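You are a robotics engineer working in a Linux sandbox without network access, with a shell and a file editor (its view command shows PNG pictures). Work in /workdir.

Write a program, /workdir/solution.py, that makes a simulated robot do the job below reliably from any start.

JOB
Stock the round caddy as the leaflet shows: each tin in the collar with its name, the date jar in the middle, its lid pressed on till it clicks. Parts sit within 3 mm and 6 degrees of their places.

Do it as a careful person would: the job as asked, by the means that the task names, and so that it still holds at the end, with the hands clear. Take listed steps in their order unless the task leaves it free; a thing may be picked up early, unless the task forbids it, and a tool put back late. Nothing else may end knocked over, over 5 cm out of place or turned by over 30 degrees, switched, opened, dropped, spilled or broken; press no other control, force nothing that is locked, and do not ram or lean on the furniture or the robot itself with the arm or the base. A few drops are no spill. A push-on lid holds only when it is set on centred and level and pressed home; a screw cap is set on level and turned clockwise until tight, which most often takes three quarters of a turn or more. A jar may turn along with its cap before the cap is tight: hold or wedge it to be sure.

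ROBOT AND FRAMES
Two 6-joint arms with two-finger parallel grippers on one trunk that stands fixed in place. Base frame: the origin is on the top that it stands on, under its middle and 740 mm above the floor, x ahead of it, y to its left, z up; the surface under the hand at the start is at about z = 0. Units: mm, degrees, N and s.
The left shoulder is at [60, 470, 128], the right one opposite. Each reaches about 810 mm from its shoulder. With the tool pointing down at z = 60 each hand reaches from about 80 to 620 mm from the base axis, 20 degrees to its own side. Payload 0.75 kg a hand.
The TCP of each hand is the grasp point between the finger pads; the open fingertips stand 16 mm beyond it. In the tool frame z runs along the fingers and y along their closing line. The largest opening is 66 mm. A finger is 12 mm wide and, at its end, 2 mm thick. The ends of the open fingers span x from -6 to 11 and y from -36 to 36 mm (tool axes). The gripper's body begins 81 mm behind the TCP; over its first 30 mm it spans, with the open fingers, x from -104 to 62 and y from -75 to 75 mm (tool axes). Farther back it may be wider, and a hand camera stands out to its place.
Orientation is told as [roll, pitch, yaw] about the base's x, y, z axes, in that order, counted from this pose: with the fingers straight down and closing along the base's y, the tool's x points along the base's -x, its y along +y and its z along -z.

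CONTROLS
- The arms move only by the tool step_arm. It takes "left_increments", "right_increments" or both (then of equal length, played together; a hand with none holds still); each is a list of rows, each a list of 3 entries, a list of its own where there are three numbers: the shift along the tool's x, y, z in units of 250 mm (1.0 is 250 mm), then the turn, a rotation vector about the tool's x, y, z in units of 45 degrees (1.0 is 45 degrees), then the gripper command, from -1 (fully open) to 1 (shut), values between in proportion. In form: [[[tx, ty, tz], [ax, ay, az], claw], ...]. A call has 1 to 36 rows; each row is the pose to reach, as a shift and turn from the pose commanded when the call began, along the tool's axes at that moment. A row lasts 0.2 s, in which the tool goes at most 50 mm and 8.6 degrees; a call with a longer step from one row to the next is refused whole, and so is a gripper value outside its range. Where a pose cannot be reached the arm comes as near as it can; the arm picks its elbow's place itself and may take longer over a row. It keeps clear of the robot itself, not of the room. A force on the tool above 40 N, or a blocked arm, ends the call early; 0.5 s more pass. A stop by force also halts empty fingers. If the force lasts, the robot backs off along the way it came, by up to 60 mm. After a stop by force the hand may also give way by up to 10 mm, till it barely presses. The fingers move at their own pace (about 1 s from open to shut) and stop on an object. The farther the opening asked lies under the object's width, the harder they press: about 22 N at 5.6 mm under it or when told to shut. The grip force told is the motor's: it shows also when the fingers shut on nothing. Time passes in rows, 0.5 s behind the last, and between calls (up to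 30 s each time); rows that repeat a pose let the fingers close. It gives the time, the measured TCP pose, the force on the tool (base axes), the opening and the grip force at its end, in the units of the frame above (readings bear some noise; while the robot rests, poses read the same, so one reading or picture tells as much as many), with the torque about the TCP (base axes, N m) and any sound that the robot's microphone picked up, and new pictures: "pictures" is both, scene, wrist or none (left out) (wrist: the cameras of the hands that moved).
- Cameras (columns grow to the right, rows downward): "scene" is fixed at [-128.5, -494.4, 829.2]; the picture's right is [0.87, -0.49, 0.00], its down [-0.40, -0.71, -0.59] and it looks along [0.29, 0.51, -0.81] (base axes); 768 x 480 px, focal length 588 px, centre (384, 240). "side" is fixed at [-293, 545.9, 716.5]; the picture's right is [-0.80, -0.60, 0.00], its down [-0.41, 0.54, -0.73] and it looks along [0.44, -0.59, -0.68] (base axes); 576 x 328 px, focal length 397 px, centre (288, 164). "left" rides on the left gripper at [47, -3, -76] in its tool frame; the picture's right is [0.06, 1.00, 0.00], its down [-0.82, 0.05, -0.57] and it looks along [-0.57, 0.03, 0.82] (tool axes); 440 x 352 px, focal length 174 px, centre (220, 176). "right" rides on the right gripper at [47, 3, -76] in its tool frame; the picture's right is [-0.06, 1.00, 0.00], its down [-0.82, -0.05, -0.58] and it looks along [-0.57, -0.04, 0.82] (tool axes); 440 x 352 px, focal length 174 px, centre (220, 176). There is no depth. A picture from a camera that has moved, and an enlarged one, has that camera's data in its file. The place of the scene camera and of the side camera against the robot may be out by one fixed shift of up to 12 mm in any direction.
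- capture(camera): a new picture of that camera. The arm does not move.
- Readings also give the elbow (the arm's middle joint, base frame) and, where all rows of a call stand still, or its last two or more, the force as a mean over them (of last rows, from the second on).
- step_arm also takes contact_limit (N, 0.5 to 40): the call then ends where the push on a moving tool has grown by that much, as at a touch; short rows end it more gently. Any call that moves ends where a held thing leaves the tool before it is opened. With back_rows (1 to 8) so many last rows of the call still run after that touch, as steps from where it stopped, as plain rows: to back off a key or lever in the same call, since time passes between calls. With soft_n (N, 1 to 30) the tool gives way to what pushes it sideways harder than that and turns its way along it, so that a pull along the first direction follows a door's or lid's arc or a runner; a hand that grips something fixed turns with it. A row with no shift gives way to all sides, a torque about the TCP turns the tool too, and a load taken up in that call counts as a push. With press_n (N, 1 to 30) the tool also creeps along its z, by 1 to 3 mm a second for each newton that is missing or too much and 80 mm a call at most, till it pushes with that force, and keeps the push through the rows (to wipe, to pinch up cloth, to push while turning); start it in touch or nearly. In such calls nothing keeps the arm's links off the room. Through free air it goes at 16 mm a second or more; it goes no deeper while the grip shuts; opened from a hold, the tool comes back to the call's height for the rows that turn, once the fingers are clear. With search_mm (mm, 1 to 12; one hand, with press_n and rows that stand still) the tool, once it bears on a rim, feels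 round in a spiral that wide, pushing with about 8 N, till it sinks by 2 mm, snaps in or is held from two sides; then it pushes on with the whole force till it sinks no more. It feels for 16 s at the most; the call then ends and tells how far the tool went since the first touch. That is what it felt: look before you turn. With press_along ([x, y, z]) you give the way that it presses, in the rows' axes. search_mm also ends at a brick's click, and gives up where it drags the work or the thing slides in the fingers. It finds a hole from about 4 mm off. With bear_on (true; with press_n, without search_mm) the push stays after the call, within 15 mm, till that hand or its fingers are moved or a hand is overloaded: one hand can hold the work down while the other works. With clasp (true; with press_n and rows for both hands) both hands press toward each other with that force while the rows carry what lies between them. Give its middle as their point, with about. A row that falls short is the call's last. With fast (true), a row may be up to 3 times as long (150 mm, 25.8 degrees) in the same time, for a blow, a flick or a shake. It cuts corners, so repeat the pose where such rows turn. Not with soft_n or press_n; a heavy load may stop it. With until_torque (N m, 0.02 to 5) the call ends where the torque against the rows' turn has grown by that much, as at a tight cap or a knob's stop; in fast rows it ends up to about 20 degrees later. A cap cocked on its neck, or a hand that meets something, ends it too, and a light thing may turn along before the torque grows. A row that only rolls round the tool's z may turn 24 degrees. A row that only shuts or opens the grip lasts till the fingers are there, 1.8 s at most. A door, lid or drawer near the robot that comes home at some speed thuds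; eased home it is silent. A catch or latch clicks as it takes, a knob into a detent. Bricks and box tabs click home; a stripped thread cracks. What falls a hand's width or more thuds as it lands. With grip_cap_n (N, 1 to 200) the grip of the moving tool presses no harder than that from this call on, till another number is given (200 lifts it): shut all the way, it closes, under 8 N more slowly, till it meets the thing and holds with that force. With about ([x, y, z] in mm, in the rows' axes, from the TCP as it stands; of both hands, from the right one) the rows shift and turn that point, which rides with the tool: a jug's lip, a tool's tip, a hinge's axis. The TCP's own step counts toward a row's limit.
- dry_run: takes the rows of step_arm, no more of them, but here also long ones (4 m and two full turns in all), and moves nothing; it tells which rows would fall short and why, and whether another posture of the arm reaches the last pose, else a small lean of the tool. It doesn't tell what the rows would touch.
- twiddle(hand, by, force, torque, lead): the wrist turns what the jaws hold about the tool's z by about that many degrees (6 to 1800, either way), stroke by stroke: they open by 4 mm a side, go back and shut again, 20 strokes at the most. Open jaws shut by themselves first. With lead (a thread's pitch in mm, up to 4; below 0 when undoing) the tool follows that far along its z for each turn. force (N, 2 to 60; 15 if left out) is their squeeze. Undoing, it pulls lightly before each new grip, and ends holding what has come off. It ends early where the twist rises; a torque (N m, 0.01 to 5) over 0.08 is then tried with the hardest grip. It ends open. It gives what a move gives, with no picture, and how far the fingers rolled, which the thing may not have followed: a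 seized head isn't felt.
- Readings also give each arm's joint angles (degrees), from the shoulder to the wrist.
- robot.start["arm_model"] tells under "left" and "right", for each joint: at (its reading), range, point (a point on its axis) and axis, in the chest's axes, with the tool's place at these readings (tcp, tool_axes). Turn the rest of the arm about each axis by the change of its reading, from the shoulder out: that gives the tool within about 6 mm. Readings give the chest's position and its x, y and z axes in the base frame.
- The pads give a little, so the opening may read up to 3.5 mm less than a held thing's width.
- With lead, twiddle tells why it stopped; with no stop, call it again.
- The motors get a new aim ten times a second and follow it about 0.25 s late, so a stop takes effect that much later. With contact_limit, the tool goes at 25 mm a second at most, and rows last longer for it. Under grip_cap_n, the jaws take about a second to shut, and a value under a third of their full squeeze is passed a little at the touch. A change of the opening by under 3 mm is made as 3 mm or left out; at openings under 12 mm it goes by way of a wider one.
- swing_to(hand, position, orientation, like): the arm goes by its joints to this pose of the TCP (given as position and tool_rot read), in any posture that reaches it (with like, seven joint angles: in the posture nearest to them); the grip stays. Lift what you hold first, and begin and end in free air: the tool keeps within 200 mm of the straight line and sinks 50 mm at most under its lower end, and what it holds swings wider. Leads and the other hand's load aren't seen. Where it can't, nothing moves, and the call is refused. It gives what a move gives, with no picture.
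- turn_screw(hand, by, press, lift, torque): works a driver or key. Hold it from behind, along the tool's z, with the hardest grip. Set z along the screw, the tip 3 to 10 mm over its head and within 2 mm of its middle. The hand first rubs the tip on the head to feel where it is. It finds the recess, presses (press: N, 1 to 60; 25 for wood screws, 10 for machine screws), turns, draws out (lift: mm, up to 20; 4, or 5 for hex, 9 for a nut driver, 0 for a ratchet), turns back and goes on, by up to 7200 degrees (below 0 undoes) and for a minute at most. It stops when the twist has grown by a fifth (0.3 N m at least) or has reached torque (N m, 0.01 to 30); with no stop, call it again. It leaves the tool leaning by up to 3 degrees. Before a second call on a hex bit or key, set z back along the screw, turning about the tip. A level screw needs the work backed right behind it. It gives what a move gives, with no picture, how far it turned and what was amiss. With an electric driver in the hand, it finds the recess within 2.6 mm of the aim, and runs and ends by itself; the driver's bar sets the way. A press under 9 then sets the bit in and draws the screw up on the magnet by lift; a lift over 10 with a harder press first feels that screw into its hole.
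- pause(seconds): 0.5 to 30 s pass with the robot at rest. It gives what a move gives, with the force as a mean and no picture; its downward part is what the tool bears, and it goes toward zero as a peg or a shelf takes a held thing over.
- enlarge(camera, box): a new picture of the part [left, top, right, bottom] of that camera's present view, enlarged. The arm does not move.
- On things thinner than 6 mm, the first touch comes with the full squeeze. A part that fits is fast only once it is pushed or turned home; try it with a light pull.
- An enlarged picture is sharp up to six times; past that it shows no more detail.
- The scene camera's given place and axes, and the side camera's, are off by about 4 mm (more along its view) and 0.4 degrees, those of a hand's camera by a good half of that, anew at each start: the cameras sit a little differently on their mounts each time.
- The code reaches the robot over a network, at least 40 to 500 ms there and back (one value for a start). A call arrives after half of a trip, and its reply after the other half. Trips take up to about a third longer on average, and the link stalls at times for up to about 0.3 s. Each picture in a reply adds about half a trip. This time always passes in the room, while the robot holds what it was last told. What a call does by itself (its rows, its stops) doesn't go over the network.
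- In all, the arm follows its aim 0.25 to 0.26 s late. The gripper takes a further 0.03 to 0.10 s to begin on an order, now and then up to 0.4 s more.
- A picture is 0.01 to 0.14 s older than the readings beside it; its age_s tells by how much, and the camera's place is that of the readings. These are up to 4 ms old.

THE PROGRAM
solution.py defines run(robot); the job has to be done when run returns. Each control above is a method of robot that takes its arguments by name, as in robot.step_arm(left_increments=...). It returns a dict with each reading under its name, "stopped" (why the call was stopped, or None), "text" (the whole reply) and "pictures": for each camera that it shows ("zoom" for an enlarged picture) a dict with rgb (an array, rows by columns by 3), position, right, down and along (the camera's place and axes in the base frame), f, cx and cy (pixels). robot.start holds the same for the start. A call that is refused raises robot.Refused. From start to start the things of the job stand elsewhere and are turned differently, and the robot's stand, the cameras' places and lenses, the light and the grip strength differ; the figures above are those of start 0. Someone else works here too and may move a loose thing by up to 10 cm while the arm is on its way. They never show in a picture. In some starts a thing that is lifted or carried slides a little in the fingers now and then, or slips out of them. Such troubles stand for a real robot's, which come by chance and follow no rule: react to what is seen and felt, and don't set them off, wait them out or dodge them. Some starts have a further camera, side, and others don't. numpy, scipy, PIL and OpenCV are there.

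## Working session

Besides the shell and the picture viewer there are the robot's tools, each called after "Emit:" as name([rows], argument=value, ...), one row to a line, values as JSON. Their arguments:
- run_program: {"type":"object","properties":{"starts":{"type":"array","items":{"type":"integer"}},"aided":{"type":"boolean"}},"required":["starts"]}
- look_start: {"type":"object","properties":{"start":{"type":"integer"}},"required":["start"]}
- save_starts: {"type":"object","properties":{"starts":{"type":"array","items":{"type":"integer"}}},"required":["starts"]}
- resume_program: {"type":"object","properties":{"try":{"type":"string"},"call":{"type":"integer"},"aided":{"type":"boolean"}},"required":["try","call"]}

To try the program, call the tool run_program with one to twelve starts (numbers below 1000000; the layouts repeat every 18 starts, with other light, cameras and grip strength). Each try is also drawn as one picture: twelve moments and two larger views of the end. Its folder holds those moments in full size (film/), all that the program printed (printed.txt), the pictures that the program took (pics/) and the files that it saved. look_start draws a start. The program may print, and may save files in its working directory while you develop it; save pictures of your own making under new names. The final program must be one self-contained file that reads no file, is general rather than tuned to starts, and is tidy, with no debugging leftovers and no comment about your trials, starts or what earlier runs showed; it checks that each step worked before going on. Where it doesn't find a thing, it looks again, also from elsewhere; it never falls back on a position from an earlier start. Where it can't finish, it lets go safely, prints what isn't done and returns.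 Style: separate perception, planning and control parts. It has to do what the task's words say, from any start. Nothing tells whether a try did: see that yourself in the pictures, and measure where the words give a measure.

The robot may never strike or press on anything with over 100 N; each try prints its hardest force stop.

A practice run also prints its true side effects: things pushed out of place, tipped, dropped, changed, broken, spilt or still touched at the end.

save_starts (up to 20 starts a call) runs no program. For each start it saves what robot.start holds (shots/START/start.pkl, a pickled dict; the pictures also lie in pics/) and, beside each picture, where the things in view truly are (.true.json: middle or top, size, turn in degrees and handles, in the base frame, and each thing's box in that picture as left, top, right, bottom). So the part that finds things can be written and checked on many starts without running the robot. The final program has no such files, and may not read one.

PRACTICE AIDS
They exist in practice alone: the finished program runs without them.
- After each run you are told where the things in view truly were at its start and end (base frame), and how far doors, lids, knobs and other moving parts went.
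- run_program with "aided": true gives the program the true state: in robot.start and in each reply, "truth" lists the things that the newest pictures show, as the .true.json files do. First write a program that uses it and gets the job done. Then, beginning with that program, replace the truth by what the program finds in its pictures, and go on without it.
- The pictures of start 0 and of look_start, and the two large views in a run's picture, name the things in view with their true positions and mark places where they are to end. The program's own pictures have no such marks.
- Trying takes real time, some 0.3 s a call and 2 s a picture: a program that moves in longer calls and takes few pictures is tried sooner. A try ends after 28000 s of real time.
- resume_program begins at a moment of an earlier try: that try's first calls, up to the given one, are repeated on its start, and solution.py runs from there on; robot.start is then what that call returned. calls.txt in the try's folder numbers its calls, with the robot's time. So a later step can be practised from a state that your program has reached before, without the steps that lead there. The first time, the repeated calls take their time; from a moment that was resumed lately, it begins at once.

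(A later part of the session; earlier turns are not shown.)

Emit:
run_program(starts=[18,19,20,22,23,24,28,30,32,33], aided=true)

```text
start 18: the program ran to its end; ended at 112 s after 29 calls; force stops 0; side effects: none; picture: runs/008_start18/film.png
truly, at the start (base frame, mm): round caddy middle [209.0, -1.0, 16.0], turned -89.0 degrees; walnut tin middle [59.0, -209.0, 28.0], turned -58.0 degrees; sesame tin middle [317.0, 193.0, 33.0], turned -33.0 degrees; coconut tin middle [94.0, 336.0, 33.0], turned -124.0 degrees; cardamom tin middle [57.0, -288.0, 28.0], turned 98.0 degrees; ghee tin middle [70.0, 217.0, 31.0], turned -13.0 degrees; pumpkin seed tin middle [151.0, -208.0, 33.0], turned -156.0 degrees; cashew tin middle [261.0, 294.0, 33.0], turned 72.0 degrees; pistachio tin middle [183.0, 362.0, 30.0], turned -23.0 degrees; date jar middle [301.0, -224.0, 43.0], turned -113.0 degrees; date jar lid middle [226.0, -324.0, 28.0], turned 32.0 degrees; leaflet middle [480.0, -75.0, 133.0], turned -92.0 degrees; tin board middle [205.0, 265.0, 5.0], turned -90.0 degrees; jar board middle [205.0, -265.0, 5.0], turned -90.0 degrees
truly, at the end (base frame, mm): round caddy middle [209.0, -1.0, 16.0], turned -89.0 degrees; walnut tin middle [59.0, -209.0, 28.0], turned -58.0 degrees; sesame tin middle [317.0, 193.0, 33.0], turned -33.0 degrees; coconut tin middle [94.0, 336.0, 33.0], turned -124.0 degrees; cardamom tin middle [57.0, -288.0, 28.0], turned 98.0 degrees; ghee tin middle [70.0, 217.0, 31.0], turned -13.0 degrees; pumpkin seed tin middle [151.0, -208.0, 33.0], turned -156.0 degrees; cashew tin middle [261.0, 294.0, 33.0], turned 72.0 degrees; pistachio tin middle [183.0, 362.0, 30.0], turned -23.0 degrees; date jar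 middle [301.0, -224.0, 43.0], turned -113.0 degrees; date jar lid middle [226.0, -324.0, 28.0], turned 32.0 degrees; tin board middle [205.0, 265.0, 5.0], turned -90.0 degrees; jar board middle [205.0, -265.0, 5.0], turned -90.0 degrees

start 19: the program ran to its end; ended at 106 s after 29 calls; force stops 0; side effects: none; picture: runs/008_start19/film.png
truly, at the start (base frame, mm): round caddy middle [352.0, 48.0, 16.0], turned -90.0 degrees; walnut tin middle [213.0, -177.0, 29.0], turned -118.0 degrees; sesame tin middle [372.0, 230.0, 33.0], turned 92.0 degrees; coconut tin middle [222.0, 442.0, 23.0], turned 179.0 degrees; cardamom tin middle [256.0, -313.0, 31.0], turned -50.0 degrees; ghee tin middle [287.0, 257.0, 33.0], turned -8.0 degrees; pumpkin seed tin middle [384.0, -139.0, 33.0], turned 76.0 degrees; cashew tin middle [356.0, 370.0, 33.0], turned -97.0 degrees; pistachio tin middle [445.0, 363.0, 33.0], turned 47.0 degrees; date jar middle [477.0, -227.0, 43.0], turned -83.0 degrees; date jar lid middle [366.0, -253.0, 28.0], turned 15.0 degrees; jar board middle [354.0, -216.0, 5.0], turned -89.0 degrees; tin board middle [344.0, 305.0, 5.0], turned -87.0 degrees; leaflet middle [642.0, 37.0, 133.0], turned -91.0 degrees
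truly, at the end (base frame, mm): round caddy middle [352.0, 48.0, 16.0], turned -90.0 degrees; walnut tin middle [213.0, -177.0, 29.0], turned -118.0 degrees; sesame tin middle [372.0, 230.0, 33.0], turned 92.0 degrees; coconut tin middle [222.0, 442.0, 23.0], turned 179.0 degrees; cardamom tin middle [256.0, -313.0, 31.0], turned -50.0 degrees; ghee tin middle [287.0, 257.0, 33.0], turned -8.0 degrees; pumpkin seed tin middle [384.0, -139.0, 33.0], turned 76.0 degrees; cashew tin middle [356.0, 370.0, 33.0], turned -97.0 degrees; pistachio tin middle [445.0, 363.0, 33.0], turned 47.0 degrees; date jar middle [477.0, -227.0, 43.0], turned -83.0 degrees; date jar lid middle [366.0, -253.0, 28.0], turned 15.0 degrees; tin board middle [344.0, 305.0, 5.0], turned -87.0 degrees; jar board middle [354.0, -216.0, 5.0], turned -89.0 degrees

start 20: the program ran to its end; ended at 124 s after 29 calls; force stops 0; side effects: none; picture: runs/008_start20/film.png
truly, at the start (base frame, mm): round caddy middle [305.0, 100.0, 16.0], turned -90.0 degrees; walnut tin middle [191.0, -68.0, 30.0], turned 86.0 degrees; sesame tin middle [359.0, 319.0, 33.0], turned 11.0 degrees; coconut tin middle [211.0, 433.0, 33.0], turned 26.0 degrees; cardamom tin middle [258.0, -306.0, 23.0], turned -151.0 degrees; ghee tin middle [250.0, 331.0, 33.0], turned 85.0 degrees; pumpkin seed tin middle [262.0, -85.0, 33.0], turned 170.0 degrees; cashew tin middle [410.0, 432.0, 33.0], turned -109.0 degrees; pistachio tin middle [319.0, 405.0, 33.0], turned -84.0 degrees; date jar middle [429.0, -100.0, 43.0], turned 100.0 degrees; date jar lid middle [376.0, -204.0, 28.0], turned 162.0 degrees; jar board middle [305.0, -165.0, 5.0], turned -90.0 degrees; leaflet middle [586.0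, 52.0, 133.0], turned -90.0 degrees; tin board middle [315.0, 380.0, 5.0], turned -78.0 degrees
truly, at the end (base frame, mm): round caddy middle [305.0, 100.0, 16.0], turned -90.0 degrees; walnut tin middle [191.0, -68.0, 30.0], turned 86.0 degrees; sesame tin middle [359.0, 319.0, 33.0], turned 11.0 degrees; coconut tin middle [211.0, 433.0, 33.0], turned 26.0 degrees; cardamom tin middle [258.0, -306.0, 23.0], turned -151.0 degrees; ghee tin middle [250.0, 331.0, 33.0], turned 85.0 degrees; pumpkin seed tin middle [262.0, -85.0, 33.0], turned 170.0 degrees; cashew tin middle [410.0, 432.0, 33.0], turned -109.0 degrees; pistachio tin middle [319.0, 405.0, 33.0], turned -84.0 degrees; date jar middle [429.0, -100.0, 43.0], turned 100.0 degrees; date jar lid middle [376.0, -204.0, 28.0], turned 162.0 degrees; tin board middle [315.0, 380.0, 5.0], turned -78.0 degrees; jar board middle [305.0, -165.0, 5.0], turned -90.0 degrees

start 22: the program ran to its end; ended at 110 s after 29 calls; force stops 0; side effects: none; picture: runs/008_start22/film.png
truly, at the start (base frame, mm): round caddy middle [355.0, 50.0, 16.0], turned -90.0 degrees; walnut tin middle [208.0, -131.0, 28.0], turned -8.0 degrees; sesame tin middle [496.0, 338.0, 29.0], turned -44.0 degrees; coconut tin middle [211.0, 347.0, 29.0], turned -76.0 degrees; cardamom tin middle [231.0, -341.0, 23.0], turned -113.0 degrees; ghee tin middle [350.0, 260.0, 33.0], turned 129.0 degrees; pumpkin seed tin middle [297.0, -193.0, 33.0], turned 55.0 degrees; cashew tin middle [388.0, 361.0, 33.0], turned 134.0 degrees; pistachio tin middle [306.0, 384.0, 33.0], turned -103.0 degrees; date jar middle [400.0, -153.0, 43.0], turned 47.0 degrees; date jar lid middle [386.0, -284.0, 28.0], turned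 157.0 degrees; jar board middle [355.0, -215.0, 5.0], turned -90.0 degrees; tin board middle [355.0, 315.0, 5.0], turned -90.0 degrees; leaflet middle [618.0, 75.0, 133.0], turned -90.0 degrees
truly, at the end (base frame, mm): round caddy middle [355.0, 50.0, 16.0], turned -90.0 degrees; walnut tin middle [208.0, -131.0, 28.0], turned -8.0 degrees; sesame tin middle [496.0, 338.0, 29.0], turned -44.0 degrees; coconut tin middle [211.0, 347.0, 29.0], turned -76.0 degrees; cardamom tin middle [231.0, -341.0, 23.0], turned -113.0 degrees; ghee tin middle [350.0, 260.0, 33.0], turned 129.0 degrees; pumpkin seed tin middle [297.0, -193.0, 33.0], turned 55.0 degrees; cashew tin middle [388.0, 361.0, 33.0], turned 134.0 degrees; pistachio tin middle [306.0, 384.0, 33.0], turned -103.0 degrees; date jar middle [400.0, -153.0, 43.0], turned 47.0 degrees; date jar lid middle [386.0, -284.0, 28.0], turned 157.0 degrees; tin board middle [355.0, 315.0, 5.0], turned -90.0 degrees; jar board middle [355.0, -215.0, 5.0], turned -90.0 degrees

start 23: the program ran to its end; ended at 108 s after 29 calls; force stops 0; side effects: none; picture: runs/008_start23/film.png
truly, at the start (base frame, mm): round caddy middle [344.0, 50.0, 16.0], turned 94.0 degrees; walnut tin middle [241.0, -167.0, 33.0], turned 28.0 degrees; sesame tin middle [473.0, 269.0, 33.0], turned 44.0 degrees; coconut tin middle [202.0, 374.0, 27.0], turned -33.0 degrees; cardamom tin middle [245.0, -314.0, 29.0], turned -61.0 degrees; ghee tin middle [272.0, 273.0, 33.0], turned -90.0 degrees; pumpkin seed tin middle [346.0, -145.0, 33.0], turned -19.0 degrees; cashew tin middle [382.0, 352.0, 33.0], turned -63.0 degrees; pistachio tin middle [355.0, 273.0, 33.0], turned -90.0 degrees; date jar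 middle [465.0, -166.0, 43.0], turned 30.0 degrees; date jar lid middle [461.0, -274.0, 28.0], turned 28.0 degrees; jar board middle [355.0, -215.0, 5.0], turned -90.0 degrees; tin board middle [355.0, 315.0, 5.0], turned -90.0 degrees; leaflet middle [623.0, 81.0, 133.0], turned -90.0 degrees
truly, at the end (base frame, mm): round caddy middle [344.0, 50.0, 16.0], turned 94.0 degrees; walnut tin middle [241.0, -167.0, 33.0], turned 28.0 degrees; sesame tin middle [473.0, 269.0, 33.0], turned 44.0 degrees; coconut tin middle [202.0, 374.0, 27.0], turned -33.0 degrees; cardamom tin middle [245.0, -314.0, 29.0], turned -61.0 degrees; ghee tin middle [272.0, 273.0, 33.0], turned -90.0 degrees; pumpkin seed tin middle [346.0, -145.0, 33.0], turned -19.0 degrees; cashew tin middle [382.0, 352.0, 33.0], turned -63.0 degrees; pistachio tin middle [355.0, 273.0, 33.0], turned -90.0 degrees; date jar middle [465.0, -166.0, 43.0], turned 30.0 degrees; date jar lid middle [461.0, -274.0, 28.0], turned 28.0 degrees; tin board middle [355.0, 315.0, 5.0], turned -90.0 degrees; jar board middle [355.0, -215.0, 5.0], turned -90.0 degrees

start 24: the program ran to its end; ended at 112 s after 29 calls; force stops 0; side effects: none; picture: runs/008_start24/film.png
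truly, at the start (base frame, mm): round caddy middle [305.0, 0.0, 16.0], turned -90.0 degrees; walnut tin middle [159.0, -209.0, 28.0], turned -59.0 degrees; sesame tin middle [440.0, 206.0, 31.0], turned 150.0 degrees; coconut tin middle [128.0, 336.0, 23.0], turned -38.0 degrees; cardamom tin middle [236.0, -322.0, 33.0], turned 77.0 degrees; ghee tin middle [222.0, 223.0, 33.0], turned -90.0 degrees; pumpkin seed tin middle [315.0, -185.0, 33.0], turned 11.0 degrees; cashew tin middle [417.0, 335.0, 33.0], turned -116.0 degrees; pistachio tin middle [305.0, 223.0, 33.0], turned -90.0 degrees; date jar middle [443.0, -276.0, 40.0], turned -102.0 degrees; date jar lid middle [328.0, -319.0, 28.0], turned 7.0 degrees; jar board middle [305.0, -265.0, 5.0], turned -90.0 degrees; leaflet middle [586.0, -29.0, 133.0], turned -88.0 degrees; tin board middle [305.0, 265.0, 5.0], turned -90.0 degrees
truly, at the end (base frame, mm): round caddy middle [305.0, 0.0, 16.0], turned -90.0 degrees; walnut tin middle [159.0, -209.0, 28.0], turned -59.0 degrees; sesame tin middle [440.0, 206.0, 31.0], turned 150.0 degrees; coconut tin middle [128.0, 336.0, 23.0], turned -38.0 degrees; cardamom tin middle [236.0, -322.0, 33.0], turned 77.0 degrees; ghee tin middle [222.0, 223.0, 33.0], turned -90.0 degrees; pumpkin seed tin middle [315.0, -185.0, 33.0], turned 11.0 degrees; cashew tin middle [417.0, 335.0, 33.0], turned -116.0 degrees; pistachio tin middle [305.0, 223.0, 33.0], turned -90.0 degrees; date jar middle [443.0, -276.0, 40.0], turned -102.0 degrees; date jar lid middle [328.0, -319.0, 28.0], turned 7.0 degrees; tin board middle [305.0, 265.0, 5.0], turned -90.0 degrees; jar board middle [305.0, -265.0, 5.0], turned -90.0 degrees

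start 28: the program ran to its end; ended at 107 s after 29 calls; force stops 0; side effects: none; picture: runs/008_start28/film.png
truly, at the start (base frame, mm): round caddy middle [364.0, 34.0, 16.0], turned -89.0 degrees; walnut tin middle [242.0, -206.0, 33.0], turned 19.0 degrees; sesame tin middle [493.0, 330.0, 29.0], turned -100.0 degrees; coconut tin middle [267.0, 421.0, 30.0], turned 22.0 degrees; cardamom tin middle [204.0, -303.0, 23.0], turned 14.0 degrees; ghee tin middle [209.0, 258.0, 29.0], turned -150.0 degrees; pumpkin seed tin middle [354.0, -192.0, 33.0], turned -134.0 degrees; cashew tin middle [350.0, 274.0, 33.0], turned 121.0 degrees; pistachio tin middle [418.0, 350.0, 33.0], turned 178.0 degrees; date jar middle [459.0, -182.0, 43.0], turned 100.0 degrees; date jar lid middle [459.0, -269.0, 28.0], turned -23.0 degrees; tin board middle [352.0, 320.0, 5.0], turned -92.0 degrees; jar board middle [355.0, -215.0, 5.0], turned -90.0 degrees; leaflet middle [633.0, 45.0, 133.0], turned -90.0 degrees
truly, at the end (base frame, mm): round caddy middle [364.0, 34.0, 16.0], turned -89.0 degrees; walnut tin middle [242.0, -206.0, 33.0], turned 19.0 degrees; sesame tin middle [493.0, 330.0, 29.0], turned -100.0 degrees; coconut tin middle [267.0, 421.0, 30.0], turned 22.0 degrees; cardamom tin middle [204.0, -303.0, 23.0], turned 14.0 degrees; ghee tin middle [209.0, 258.0, 29.0], turned -150.0 degrees; pumpkin seed tin middle [354.0, -192.0, 33.0], turned -134.0 degrees; cashew tin middle [350.0, 274.0, 33.0], turned 121.0 degrees; pistachio tin middle [418.0, 350.0, 33.0], turned 178.0 degrees; date jar middle [459.0, -182.0, 43.0], turned 100.0 degrees; date jar lid middle [459.0, -269.0, 28.0], turned -23.0 degrees; tin board middle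 [352.0, 320.0, 5.0], turned -92.0 degrees; jar board middle [355.0, -215.0, 5.0], turned -90.0 degrees

start 30: the program ran to its end; ended at 105 s after 29 calls; force stops 0; side effects: none; picture: runs/008_start30/film.png
truly, at the start (base frame, mm): round caddy middle [352.0, 160.0, 16.0], turned -92.0 degrees; walnut tin middle [272.0, -61.0, 33.0], turned 105.0 degrees; sesame tin middle [495.0, 381.0, 29.0], turned 150.0 degrees; coconut tin middle [230.0, 538.0, 23.0], turned -144.0 degrees; cardamom tin middle [264.0, -246.0, 23.0], turned 5.0 degrees; ghee tin middle [252.0, 386.0, 33.0], turned -67.0 degrees; pumpkin seed tin middle [359.0, -54.0, 33.0], turned 138.0 degrees; cashew tin middle [369.0, 476.0, 33.0], turned -37.0 degrees; pistachio tin middle [377.0, 386.0, 33.0], turned 5.0 degrees; date jar middle [477.0, -115.0, 43.0], turned 133.0 degrees; date jar lid middle [362.0, -174.0, 28.0], turned -95.0 degrees; jar board middle [355.0, -115.0, 5.0], turned -90.0 degrees; tin board middle [355.0, 415.0, 5.0], turned -90.0 degrees; leaflet middle [640.0, 166.0, 133.0], turned -91.0 degrees
truly, at the end (base frame, mm): round caddy middle [352.0, 160.0, 16.0], turned -92.0 degrees; walnut tin middle [272.0, -61.0, 33.0], turned 105.0 degrees; sesame tin middle [495.0, 381.0, 29.0], turned 150.0 degrees; coconut tin middle [230.0, 538.0, 23.0], turned -144.0 degrees; cardamom tin middle [264.0, -246.0, 23.0], turned 5.0 degrees; ghee tin middle [252.0, 386.0, 33.0], turned -67.0 degrees; pumpkin seed tin middle [359.0, -54.0, 33.0], turned 138.0 degrees; cashew tin middle [369.0, 476.0, 33.0], turned -37.0 degrees; pistachio tin middle [377.0, 386.0, 33.0], turned 5.0 degrees; date jar middle [477.0, -115.0, 43.0], turned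 133.0 degrees; date jar lid middle [362.0, -174.0, 28.0], turned -95.0 degrees; tin board middle [355.0, 415.0, 5.0], turned -90.0 degrees

start 32: the program ran to its end; ended at 116 s after 29 calls; force stops 0; side effects: none; picture: runs/008_start32/film.png
truly, at the start (base frame, mm): round caddy middle [343.0, 160.0, 16.0], turned -84.0 degrees; walnut tin middle [285.0, -60.0, 33.0], turned -91.0 degrees; sesame tin middle [466.0, 374.0, 33.0], turned -108.0 degrees; coconut tin middle [209.0, 407.0, 28.0], turned 122.0 degrees; cardamom tin middle [265.0, -252.0, 23.0], turned -53.0 degrees; ghee tin middle [462.0, 456.0, 33.0], turned -60.0 degrees; pumpkin seed tin middle [479.0, -171.0, 33.0], turned -163.0 degrees; cashew tin middle [343.0, 475.0, 33.0], turned 127.0 degrees; pistachio tin middle [393.0, 378.0, 33.0], turned -8.0 degrees; date jar middle [451.0, -66.0, 43.0], turned -91.0 degrees; date jar lid middle [369.0, -169.0, 28.0], turned -66.0 degrees; jar board middle [368.0, -104.0, 5.0], turned -91.0 degrees; tin board middle [355.0, 415.0, 5.0], turned -90.0 degrees; leaflet middle [633.0, 164.0, 133.0], turned -91.0 degrees
truly, at the end (base frame, mm): round caddy middle [343.0, 160.0, 16.0], turned -84.0 degrees; walnut tin middle [285.0, -60.0, 33.0], turned -91.0 degrees; sesame tin middle [466.0, 374.0, 33.0], turned -108.0 degrees; coconut tin middle [209.0, 407.0, 28.0], turned 122.0 degrees; cardamom tin middle [265.0, -252.0, 23.0], turned -53.0 degrees; ghee tin middle [462.0, 456.0, 33.0], turned -60.0 degrees; pumpkin seed tin middle [479.0, -171.0, 33.0], turned -163.0 degrees; cashew tin middle [343.0, 475.0, 33.0], turned 127.0 degrees; pistachio tin middle [393.0, 378.0, 33.0], turned -8.0 degrees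; date jar middle [451.0, -66.0, 43.0], turned -91.0 degrees; date jar lid middle [369.0, -169.0, 28.0], turned -66.0 degrees; tin board middle [355.0, 415.0, 5.0], turned -90.0 degrees

start 33: the program ran to its end; ended at 103 s after 29 calls; force stops 0; side effects: none; picture: runs/008_start33/film.png
truly, at the start (base frame, mm): round caddy middle [309.0, -69.0, 16.0], turned -89.0 degrees; walnut tin middle [226.0, -290.0, 33.0], turned -93.0 degrees; sesame tin middle [185.0, 135.0, 33.0], turned -69.0 degrees; coconut tin middle [183.0, 345.0, 23.0], turned 87.0 degrees; cardamom tin middle [151.0, -329.0, 23.0], turned 154.0 degrees; ghee tin middle [390.0, 317.0, 29.0], turned -149.0 degrees; pumpkin seed tin middle [317.0, -303.0, 33.0], turned 102.0 degrees; cashew tin middle [393.0, 211.0, 33.0], turned 139.0 degrees; pistachio tin middle [226.0, 255.0, 33.0], turned -118.0 degrees; date jar middle [409.0, -303.0, 43.0], turned -137.0 degrees; date jar lid middle [295.0, -382.0, 28.0], turned 70.0 degrees; jar board middle [307.0, -336.0, 5.0], turned -93.0 degrees; tin board middle [305.0, 215.0, 5.0], turned -90.0 degrees; leaflet middle [580.0, -43.0, 133.0], turned -88.0 degrees
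truly, at the end (base frame, mm): round caddy middle [309.0, -69.0, 16.0], turned -89.0 degrees; walnut tin middle [226.0, -290.0, 33.0], turned -93.0 degrees; sesame tin middle [185.0, 135.0, 33.0], turned -69.0 degrees; coconut tin middle [183.0, 345.0, 23.0], turned 87.0 degrees; cardamom tin middle [151.0, -329.0, 23.0], turned 154.0 degrees; ghee tin middle [390.0, 317.0, 29.0], turned -149.0 degrees; pumpkin seed tin middle [317.0, -303.0, 33.0], turned 102.0 degrees; cashew tin middle [393.0, 211.0, 33.0], turned 139.0 degrees; pistachio tin middle [226.0, 255.0, 33.0], turned -118.0 degrees; date jar middle [409.0, -303.0, 43.0], turned -137.0 degrees; date jar lid middle [295.0, -382.0, 28.0], turned 70.0 degrees; jar board middle [307.0, -336.0, 5.0], turned -93.0 degrees; tin board middle [305.0, 215.0, 5.0], turned -90.0 degrees
```

```bash
cd /workdir; ls runs; grep -c NOFIT runs/*/log.txt; for d in runs/*/log.txt; do grep fit $d | awk '{printf "%s ",$2}'; echo; done
```

```text
002_start6
003_start9
004_start17
005_start3
006_start3
007_start3
008_start18
008_start19
008_start20
008_start22
008_start23
008_start24
008_start28
008_start30
008_start32
008_start33
runs/008_start18/log.txt:0
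runs/008_start19/log.txt:0
runs/008_start20/log.txt:0
runs/008_start22/log.txt:0
runs/008_start23/log.txt:0
runs/008_start24/log.txt:0
runs/008_start28/log.txt:0
runs/008_start30/log.txt:0
runs/008_start32/log.txt:0
runs/008_start33/log.txt:0
0.86 0.85 0.84 0.81 0.85 0.80 0.82 0.82 0.76 0.85 
0.79 0.80 0.80 0.74 0.82 0.65 0.66 0.67 0.64 0.63 
0.83 0.84 0.83 0.80 0.85 0.83 0.83 0.85 0.83 0.82 
0.83 0.84 0.83 0.80 0.85 0.73 0.73 0.71 0.72 0.69 
0.86 0.86 0.86 0.82 0.86 0.76 0.75 0.76 0.75 0.73 
0.81 0.83 0.83 0.77 0.82 0.81 0.83 0.82 0.76 0.84 
0.79 0.78 0.80 0.72 0.77 0.76 0.75 0.78 0.76 0.74 
0.79 0.81 0.80 0.75 0.81 0.61 0.66 0.68 0.69 0.65 
0.80 0.81 0.82 0.76 0.82 0.77 0.78 0.80 0.80 0.77 
0.81 0.83 0.83 0.80 0.79 0.81 0.82 0.81 0.77 0.85 
```

```bash
cd /workdir && ls && cat build.sh && wc -l src/*.py && cat src/00_head.py src/10_things.py
```

```text
__pycache__
an1.py
an2.py
ba.pkl
ba.py
build.sh
cal.py
core.py
dev_step.py
dev_survey.py
kin0.py
lib0.py
mont.py
pics
runs
shots
solution.py
src
start0
t_caddy.py
util.py
v
#!/bin/bash
# usage: build.sh [extra dev file]
cd /workdir; cat src/[0-9]*.py > core.py; cat core.py $@ > solution.py; python3 -c "import ast;ast.parse(open('solution.py').read())"
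  154 src/00_head.py
   66 src/10_things.py
  191 src/20_view.py
   61 src/22_caddy.py
  111 src/30_kin.py
   32 src/32_route.py
  126 src/40_arm.py
  741 total
"""Stock the round caddy in the leaflet's order: date jar, its lid, then the eight tins.

Perception fits edge models of the caddy and the parts to the pictures, planning picks
arm, grasp and route against a clearance model, and control drives the soft joints with
their friction made up for. Lengths are in mm, angles in radians unless a name says deg.
"""
import itertools
from dataclasses import dataclass, field

import cv2
import numpy as np
from scipy.optimize import linear_sum_assignment
from scipy.spatial.transform import Rotation

# ======================================================================================
# Geometry
# ======================================================================================

DEG = np.pi / 180
UP = np.array([0.0, 0.0, 1.0])
TOOL_DOWN = np.diag([-1.0, 1.0, -1.0])


class Trouble(Exception):
    """A step did not work out; the caller may look again and retry."""


def unit(v):
    v = np.asarray(v, float)
    return v / np.maximum(np.linalg.norm(v, axis=-1, keepdims=True), 1e-12)


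def norm(v):
    return float(np.linalg.norm(v))


def wrap(angle):
    return (angle + np.pi) % (2 * np.pi) - np.pi


def angle_between(a, b):
    return float(np.arccos(np.clip(unit(a) @ unit(b), -1, 1)))


def rot_z(a):
    c, s = np.cos(a), np.sin(a)
    return np.array([[c, -s, 0], [s, c, 0], [0, 0, 1.0]])


def rot_y(a):
    c, s = np.cos(a), np.sin(a)
    return np.array([[c, 0, s], [0, 1.0, 0], [-s, 0, c]])


def rot_vec(v):
    return cv2.Rodrigues(np.asarray(v, float))[0]


def vec_of(rotation):
    return Rotation.from_matrix(rotation).as_rotvec()


def swing(a, b):
    """The shortest rotation that takes direction a to direction b."""
    axis = np.cross(a, b)
    if norm(axis) < 1e-9:
        axis = np.cross(a, [1.0, 0.1, 0.0])
    return rot_vec(unit(axis) * angle_between(a, b))


def heading(a):
    """Level unit vectors at the angles a."""
    a = np.asarray(a, float)
    return np.stack([np.cos(a), np.sin(a), np.zeros_like(a)], -1)


def around(count, phase=0.0):
    return heading(phase + np.arange(count) * 2 * np.pi / count)


def level_grid(reach, step, heights=(0.0,)):
    """Shifts on a level grid within a circle."""
    ticks = np.arange(-int(reach / step), int(reach / step) + 1) * step
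    grid = np.array(list(itertools.product(ticks, ticks, heights)), float)
    return grid[np.hypot(grid[:, 0], grid[:, 1]) <= reach + 0.3 * step]


class Pose:
    """A rigid frame: its axes as the columns of R, its origin p."""

    def __init__(self, R=None, p=(0, 0, 0)):
        self.R = np.eye(3) if R is None else np.asarray(R, float)
        self.p = np.asarray(p, float)

    def __matmul__(self, other):
        return Pose(self.R @ other.R, self.R @ other.p + self.p)

    @property
    def axis(self):
        return self.R[:, 2]

    @property
    def yaw(self):
        return float(np.arctan2(self.R[1, 0], self.R[0, 0]))

    def inverse(self):
        return Pose(self.R.T, -self.R.T @ self.p)

    def to_world(self, points):
        return np.asarray(points, float) @ self.R.T + self.p

    def to_local(self, points):
        return (np.asarray(points, float) - self.p) @ self.R

    def shifted(self, shift):
        return Pose(self.R, self.p + shift)

    def turned(self, rotation, about=None):
        about = self.p if about is None else about
        return Pose(rotation @ self.R, about + rotation @ (self.p - about))

    def minus(self, other):
        """Turn (as a rotation vector) and shift that take the other pose to this one."""
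        return np.r_[vec_of(self.R @ other.R.T), self.p - other.p]


@dataclass
class Cylinder:
    """A solid cylinder along the z axis of its pose."""
    pose: Pose
    radius: float
    low: float
    high: float

    def distance(self, points):
        local = self.pose.to_local(points)
        out = np.hypot(local[..., 0], local[..., 1]) - self.radius
        over = np.maximum(self.low - local[..., 2], local[..., 2] - self.high)
        return np.hypot(np.maximum(out, 0), np.maximum(over, 0)) + np.minimum(np.maximum(out, over), 0)

    def hides(self, points, eye, grow=0.0):
        """Which of the points lie behind this cylinder as seen from the eye."""
        start = self.pose.to_local(points)
        ray = self.pose.to_local(eye) - start
        a = ray[:, 0] ** 2 + ray[:, 1] ** 2 + 1e-9
        b = start[:, 0] * ray[:, 0] + start[:, 1] * ray[:, 1]
        root = b * b - a * (start[:, 0] ** 2 + start[:, 1] ** 2 - (self.radius + grow) ** 2)
        half = np.sqrt(np.maximum(root, 0))
        rise = np.where(np.abs(ray[:, 2]) < 1e-6, 1e-6, ray[:, 2])
        ends = (np.array([[self.low - grow], [self.high + grow]]) - start[:, 2]) / rise
        enter = np.maximum(np.maximum((-b - half) / a, ends.min(0)), 0)
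        leave = np.minimum(np.minimum((-b + half) / a, ends.max(0)), 1)
        return (root > 0) & (enter < leave)


# ======================================================================================
# What the things and the hand look like
# ======================================================================================

PLATE_RADIUS, PLATE_TOP, COLLAR_TOP, COLLAR_RING = 138.0, 20.0, 32.0, 82.0
RED_DOT = np.array([-125.0, 0.0, PLATE_TOP])
BOARD_TOP = 10.0
JAR, LID = "date jar", "date jar lid"
# The collars' names anticlockwise from the red dot, as the leaflet shows them from above.
COLLAR_NAMES = ["sesame", "coconut", "cardamom", "ghee", "pumpkin seed", "cashew", "pistachio", "walnut"]
LEAFLET_ORDER = [JAR, LID, "pistachio", "cashew", "pumpkin seed", "ghee",
                 "cardamom", "coconut", "sesame", "walnut"]
COLLARS = dict(zip(COLLAR_NAMES, COLLAR_RING * around(8, 202.5 * DEG)))
COLLARS[JAR] = np.zeros(3)


def circle_edges(centre, radius, outward, count):
    """Points of a level circle, with tangents that have the side 'outward' (+1, -1) on their right."""
    spokes = around(count, 0.5 * np.pi / count)
    return np.asarray(centre) + radius * spokes, outward * np.cross(UP, spokes)


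class CaddyShape:
    """The caddy's edges between wood and not wood; the latter lies right of each tangent."""
    signed = True

    def __init__(self):
        rims, flat = [], []
        for name, centre in COLLARS.items():
            bore = 30.0 if name == JAR else 26.0
            rims.append(circle_edges(centre + COLLAR_TOP * UP, bore + 3, -1, 32))
            rims.append(circle_edges(centre + (COLLAR_TOP - 1.4) * UP, bore, 1, 32))
        for out in around(8, 22.5 * DEG):
            centre, side = 122.6 * out + (PLATE_TOP + 0.6) * UP, np.cross(UP, out)
            for sign in (-1, 1):
                for across, along, count in ((8.6 * out, 25 * side, 9), (27.2 * side, 6 * out, 4)):
                    points = centre + sign * across + np.outer(np.linspace(-1, 1, count), along)
                    flat.append((points, np.tile(-sign * np.cross(UP, unit(across)), (count, 1))))
        self.rims = [np.vstack(part) for part in zip(*rims)]
        self.labels = [np.vstack(part) for part in zip(*flat)]
        self.plate = circle_edges((PLATE_TOP - 0.7) * UP, PLATE_RADIUS, 1, 96)
        self.collars = [Cylinder(Pose(p=centre), 34.0 if name == JAR else 30.0, PLATE_TOP, COLLAR_TOP + 1)
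                        for name, centre in COLLARS.items()]

    def edges(self, eye):
        far = ((eye - self.plate[0])[:, :2] * self.plate[0][:, :2]).sum(1) < 0
        low = [np.vstack([a, b[far]]) for a, b in zip(self.labels, self.plate)]
        seen = ~np.any([collar.hides(low[0], eye) for collar in self.collars], axis=0)
        return np.vstack([self.rims[0], low[0][seen]]), np.vstack([self.rims[1], low[1][seen]])


CADDY = CaddyShape()

# Cross-sections of a finger: tool z, x from, x to, and y from, y to beyond half the opening.
FINGER_SECTIONS = np.array([[16, -4, 7, 0, 2], [8, -6, 9, 0.3, 5], [0, -8, 11, 0.5, 8], [-8, -11, 13, 0.8, 11],
                            [-16, -13, 15, 1, 13.5], [-26, -17, 18, 1.5, 17], [-36, -20, 21, 2, 20],
                            [-46, -24, 27, 2.2, 22], [-56, -27, 31, 2.5, 23], [-72, -22, 23, 2.5, 23]])
FULL_OPENING = 66.0


def finger_points(side, opening):
    """Points on one finger's outline in the tool frame."""
    return np.array([[x, side * (opening / 2 + y), z] for z, x0, x1, y0, y1 in FINGER_SECTIONS
                     for x in (x0, (x0 + x1) / 2, x1) for y in (y0, y1)])
```

```bash
cd /workdir && cat src/20_view.py src/22_caddy.py
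```

```text
# ======================================================================================
# Perception: pictures and edge fitting
# ======================================================================================

def camera_pose(picture):
    u, _, v = np.linalg.svd(np.stack([picture["right"], picture["down"], picture["along"]], 1))
    return Pose(u @ v, picture["position"])


class View:
    """A picture, where it was taken from, and which of its pixels the fingers cover."""

    def __init__(self, picture, pose=None):
        self.rgb = np.asarray(picture["rgb"], np.float32)
        self.pose = camera_pose(picture) if pose is None else pose
        self.focal = float(picture["f"])
        self.centre = np.array([picture["cx"], picture["cy"]]) - 0.5
        self.free = np.zeros(self.rgb.shape[:2], np.float32)
        self.free[2:-2, 2:-2] = 1
        self.cache = {}

    def cover(self, points):
        """Marks the outline of these points as not showing the room."""
        ahead = self.pose.to_local(points)[:, 2] > 3
        outline = cv2.convexHull(np.round(self.project(points[ahead])).astype(np.int32))
        cv2.fillConvexPoly(self.free, outline, 0)
        cv2.polylines(self.free, [outline], True, 0, max(2, int(0.05 * self.focal)))

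    def project(self, points):
        local = self.pose.to_local(points)
        return self.centre + self.focal * local[..., :2] / np.maximum(local[..., 2:], 1.0)

    def pixel_size(self, point):
        return max(self.pose.to_local(point)[2], 1.0) / self.focal

    @staticmethod
    def sample(image, pixels):
        """Interpolated values of an image at an array of pixels; zero outside it."""
        shape, count = pixels.shape[:-1], pixels[..., 0].size
        flat = np.zeros((count // 1024 * 1024 + 1024, 2), np.float32)
        flat[:count] = np.clip(pixels.reshape(-1, 2), -1e4, 1e4)
        values = cv2.remap(image, flat.reshape(-1, 1024, 2), None, cv2.INTER_LINEAR)
        return values.reshape((-1,) + image.shape[2:])[:count].reshape(shape + image.shape[2:])

    def shows(self, points):
        return self.sample(self.free, self.project(points)) > 0.99

    def colours(self, points):
        return self.sample(self.rgb, self.project(points))

    def channels(self, signed):
        """What edges are sought in: how unlike wood a pixel is, or its brightness and hue."""
        if signed not in self.cache:
            rgb = cv2.GaussianBlur(self.rgb, (0, 0), 0.6) * (140 / max(np.percentile(self.rgb[::4, ::4], 75), 40))
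            r, g, b = cv2.split(rgb)
            if signed:
                self.cache[signed] = np.dstack([b - 0.55 * r, 0 * r])
            else:
                total = r + g + b + 60
                self.cache[signed] = np.dstack([100 * np.log(total), 500 * (r - g) / total, 350 * (g - b) / total])
        return self.cache[signed]

    def edge_field(self, signed, blur):
        """Edge directions as a vector field of at most unit length; unsigned ones at twice their angle."""
        blur = max(round(2 * blur) / 2, 0.5)
        if (signed, blur) not in self.cache:
            image = self.channels(signed)
            if signed or blur > 1:
                image = cv2.GaussianBlur(image, (0, 0), blur / 2)
            gx, gy = (cv2.Sobel(image, cv2.CV_32F, *d, scale=0.125) for d in ((1, 0), (0, 1)))
            xx, yy, xy = (gx * gx).sum(2), (gy * gy).sum(2), (gx * gy).sum(2)
            if signed:
                vectors = np.dstack([gx[..., 0], gy[..., 0]]) / np.sqrt(xx + yy + 9)[..., None]
            else:
                vectors = np.dstack([xx - yy, 2 * xy]) / (xx + yy + 6)[..., None]
            self.cache[signed, blur] = cv2.GaussianBlur(vectors * self.free[..., None], (0, 0), blur * 0.7)
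        return self.cache[signed, blur]

    def edge_points(self, shape, pose, hiders=(), cropped=True):
        """The shape's edge points that can be seen from here: in space, as pixels, and their normals."""
        points, tangents = shape.edges(pose.to_local(self.pose.p))
        points, tangents = pose.to_world(points), tangents @ pose.R.T
        seen = self.shows(points) if cropped else np.ones(len(points), bool)
        for hider in hiders:
            seen &= ~hider.hides(points, self.pose.p, 1.5)
        points, tangents = points[seen], tangents[seen]
        pixels = self.project(points)
        along = unit(self.project(points + 0.1 * tangents) - pixels)
        return points, pixels, np.stack([-along[:, 1], along[:, 0]], 1)


def edge_votes(view, shape, pose, shifts, blur_mm, hiders=(), stride=1):
    """For each shift of the pose: the summed agreement of edges with the shape's, and how many were in view."""
    points, _, normals = view.edge_points(shape, pose, hiders, cropped=False)
    points, normals = points[::stride], normals[::stride]
    if not shape.signed:
        normals = np.stack([normals[:, 0] ** 2 - normals[:, 1] ** 2, 2 * normals[:, 0] * normals[:, 1]], 1)
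    local = (view.pose.to_local(points).astype(np.float32)[None]
             + (shifts @ view.pose.R).astype(np.float32)[:, None])
    pixels = local[..., :2] * (view.focal / np.maximum(local[..., 2:], 1)) + view.centre.astype(np.float32)
    vectors = view.edge_field(shape.signed, min(blur_mm / view.pixel_size(pose.p), 5))
    votes = view.sample(vectors, pixels).reshape(len(shifts), -1) @ normals.ravel().astype(np.float32)
    return votes, view.sample(view.free, pixels).sum(1), len(points)


def scan(views, shape, poses, shifts, blur_mm, hiders=(), keep=1, stride=1):
    """Tries each pose at each shift; gives the best (score, pose) pairs, one for a pose at most."""
    found = []
    for pose in poses:
        parts = [edge_votes(view, shape, pose, shifts, blur_mm, hiders, stride) for view in views]
        votes, seen = sum(p[0] for p in parts), sum(p[1] for p in parts)
        scores = votes / (seen + 0.25 * max(p[2] for p in parts) + 1)
        best = int(np.argmax(scores))
        found.append((float(scores[best]), pose.shifted(shifts[best])))
    return sorted(found, key=lambda item: -item[0])[:keep]


def nearest_edges(view, signed, pixels, normals, reach):
    """How far along each normal the likeliest edge lies (pixels), and its strength."""
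    steps = np.linspace(-reach, reach, 25)
    half = max(0.6, reach / 8)
    probes = pixels[:, None] + steps[None, :, None] * normals[:, None]
    image, across = view.channels(signed), half * normals[:, None]
    slope = (view.sample(image, probes + across) - view.sample(image, probes - across)) / (2 * half)
    slope = slope[..., 0] if signed else np.linalg.norm(slope, axis=2)
    slope *= view.sample(view.free, probes) > 0.99
    peak = (slope[:, 1:-1] >= slope[:, :-2]) & (slope[:, 1:-1] > slope[:, 2:])
    merit = peak * np.sqrt(np.maximum(slope[:, 1:-1], 0)) * np.exp(-1.2 * (steps[1:-1] / reach) ** 2)
    rows, best = np.arange(len(pixels)), merit.argmax(1) + 1
    before, top, after = (slope[rows, best + k] for k in (-1, 0, 1))
    vertex = np.clip(0.5 * (before - after) / np.minimum(before - 2 * top + after, -1e-6), -0.5, 0.5)
    return steps[best] + vertex * (steps[1] - steps[0]), np.where(merit.max(1) > 0, top, 0)


@dataclass
class Fit:
    pose: Pose
    support: float          # share of the visible edge points that lie on an edge
    count: int              # number of edge points in view
    covariance: np.ndarray  # of turn and shift about the pose's origin


def refine(views, shape, pose, spread, reaches_mm, hiders=(), anchor=None):
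    """Draws the shape onto the nearest edges; spread is how far (turn, shift) it may leave the anchor."""
    anchor = anchor or pose
    prior = np.diag(1 / np.asarray(spread, float) ** 2)
    hessian, support, count = prior, 0.0, 0
    for reach_mm in reaches_mm:
        rows, gaps, weights, scales = [np.zeros((0, 6))], [np.zeros(0)], [np.zeros(0)], [np.zeros(0)]
        for view in views:
            points, pixels, normals = view.edge_points(shape, pose, hiders)
            if len(points) < 4:
                continue
            reach = max(reach_mm / view.pixel_size(pose.p), 1.6)
            gap, strength = nearest_edges(view, shape.signed, pixels, normals, reach)
            local = view.pose.to_local(points)
            slant = -(normals * local[:, :2]).sum(1) / local[:, 2]
            pull = (np.c_[normals, slant] * view.focal / local[:, 2:]) @ view.pose.R.T
            rows.append(np.c_[np.cross(points - pose.p, pull), pull])
            gaps.append(gap)
            weights.append(strength ** 2 / (strength ** 2 + 6))
            scales.append(np.full(len(gap), max(0.3 * reach, 0.5)))
        rows, gaps, weights, scales = map(np.concatenate, (rows, gaps, weights, scales))
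        step, count = np.zeros(6), len(gaps)
        for _ in range(4):
            trust = weights / (1 + ((gaps - rows @ step) / scales) ** 2)
            hessian = rows.T @ (rows * trust[:, None]) + prior
            step = np.linalg.solve(hessian, rows.T @ (gaps * trust) - prior @ pose.minus(anchor))
        support = float((weights * np.exp(-0.5 * ((gaps - rows @ step) / (1.2 * scales)) ** 2)).sum() / max(count, 1))
        pose = pose.turned(rot_vec(step[:3])).shifted(step[3:])
    return Fit(pose, support, count, np.linalg.inv(hessian))


def spread(tilt_deg, spin_deg, level_mm, height_mm):
    return np.array([tilt_deg * DEG, tilt_deg * DEG, spin_deg * DEG, level_mm, level_mm, height_mm])


def top_view(view, centre, half, step):
    """The level plane through the centre as the view shows it: grid points, their colours, which are seen."""
    ticks = np.arange(-half, half + step / 2, step)
    points = np.asarray(centre, float) + np.stack([*np.meshgrid(ticks, ticks), np.zeros((len(ticks),) * 2)], -1)
    return points, view.colours(points), view.shows(points)


def peaks(image, count, apart):
    """Rows and columns of the highest local maxima."""
    rows, cols = np.nonzero(image >= cv2.dilate(image, np.ones((2 * apart + 1,) * 2, np.uint8)))
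    order = np.argsort(-image[rows, cols])[:count]
    return list(zip(rows[order], cols[order]))


# ======================================================================================
# Perception: the caddy
# ======================================================================================

CADDY_SUPPORT = 0.55
WORK_CENTRE, WORK_HALF = np.array([300.0, 40.0, 0.0]), 600.0


def track_caddy(view, guess, hiders=(), doubt_mm=8.0, doubt_deg=0.0, yaws_deg=(0,)):
    """Fits the caddy near a guess. doubt_deg is how far the camera may be turned from where it is told."""
    leans = (-doubt_deg, 0, doubt_deg) if doubt_deg else (0,)
    poses = [guess.turned(rot_vec(np.array([a, b, yaw]) * DEG))
             for a in leans for b in leans for yaw in yaws_deg]
    step = float(np.clip(doubt_mm / 8, 1.5, 3.5))
    heights = (-3 * doubt_deg, 0, 3 * doubt_deg) if doubt_deg else (0,)
    starts = scan([view], CADDY, poses, level_grid(doubt_mm, step, heights), 0.7 * step, hiders,
                  keep=4, stride=5 if len(poses) > 20 else 3)
    loose = spread(2 + doubt_deg, 5, 10, 4 + 3 * doubt_deg)
    fits = [refine([view], CADDY, pose, loose, (5, 4, 3, 2.5, 2, 1.5, 1.2), hiders) for _, pose in starts]
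    best = max(fits, key=lambda fit: fit.support)
    return best if best.support > CADDY_SUPPORT and best.count > 110 else None


def brown_discs(view, count):
    """Places where the view shows a disc of brown wood of the plate's size."""
    step = 6.0
    points, rgb, seen = top_view(view, WORK_CENTRE + PLATE_TOP * UP, WORK_HALF, step)
    r, g, b = cv2.split(rgb + 4)
    brown = np.clip((r / g - 1.2) / 0.15, -1, 1) * (g > 0.9 * b) * seen
    ticks = np.arange(-30, 31) * step
    radius = np.hypot(*np.meshgrid(ticks, ticks))
    kernel = 1.0 * (radius < PLATE_RADIUS) - 1.3 * ((radius > PLATE_RADIUS + 5) & (radius < PLATE_RADIUS + 40))
    match = cv2.filter2D((brown + 0.3 * seen).astype(np.float32), -1, kernel, borderType=cv2.BORDER_CONSTANT)
    return [points[at] * [1, 1, 0] for at in peaks(match, count, 8)]


def face_red_dot(view, pose, hiders=()):
    """Turns the pose by eighths till the red dot is where it belongs; None if the dot is not seen."""
    turns = [pose @ Pose(rot_z(k * 45 * DEG)) for k in range(8)]
    redness = []
    for turn in turns:
        spot, wood = (turn.to_world(RED_DOT + offsets) for offsets in
                      (3 * around(6), np.array([[14, 0, 0], [17, 0, 0], [9, 7, 0], [9, -7, 0]])))
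        if not view.shows(spot).all() or any(h.hides(spot, view.pose.p, 2).any() for h in hiders):
            redness.append(0.0)
            continue
        (r, g, b), (wr, wg, wb) = (np.median(view.colours(p), 0) + 5 for p in (spot, wood))
        redness.append(min((r - 2 * g + b) / r - (wr - 2 * wg + wb) / wr, 1.0) * (r > 1.3 * g) * (r > 0.9 * wr))
    second, first = np.argsort(redness)[-2:]
    return turns[first] if redness[first] > 0.17 and redness[first] > redness[second] + 0.12 else None


def find_caddy(view, hiders=(), doubt_deg=0.0):
    """Seeks the caddy in the whole view; its turn is found only up to an eighth."""
    for centre in brown_discs(view, 3):
        fit = track_caddy(view, Pose(p=centre), hiders, 35, doubt_deg, np.arange(0, 45, 3))
        if fit:
            return fit
    return None
```

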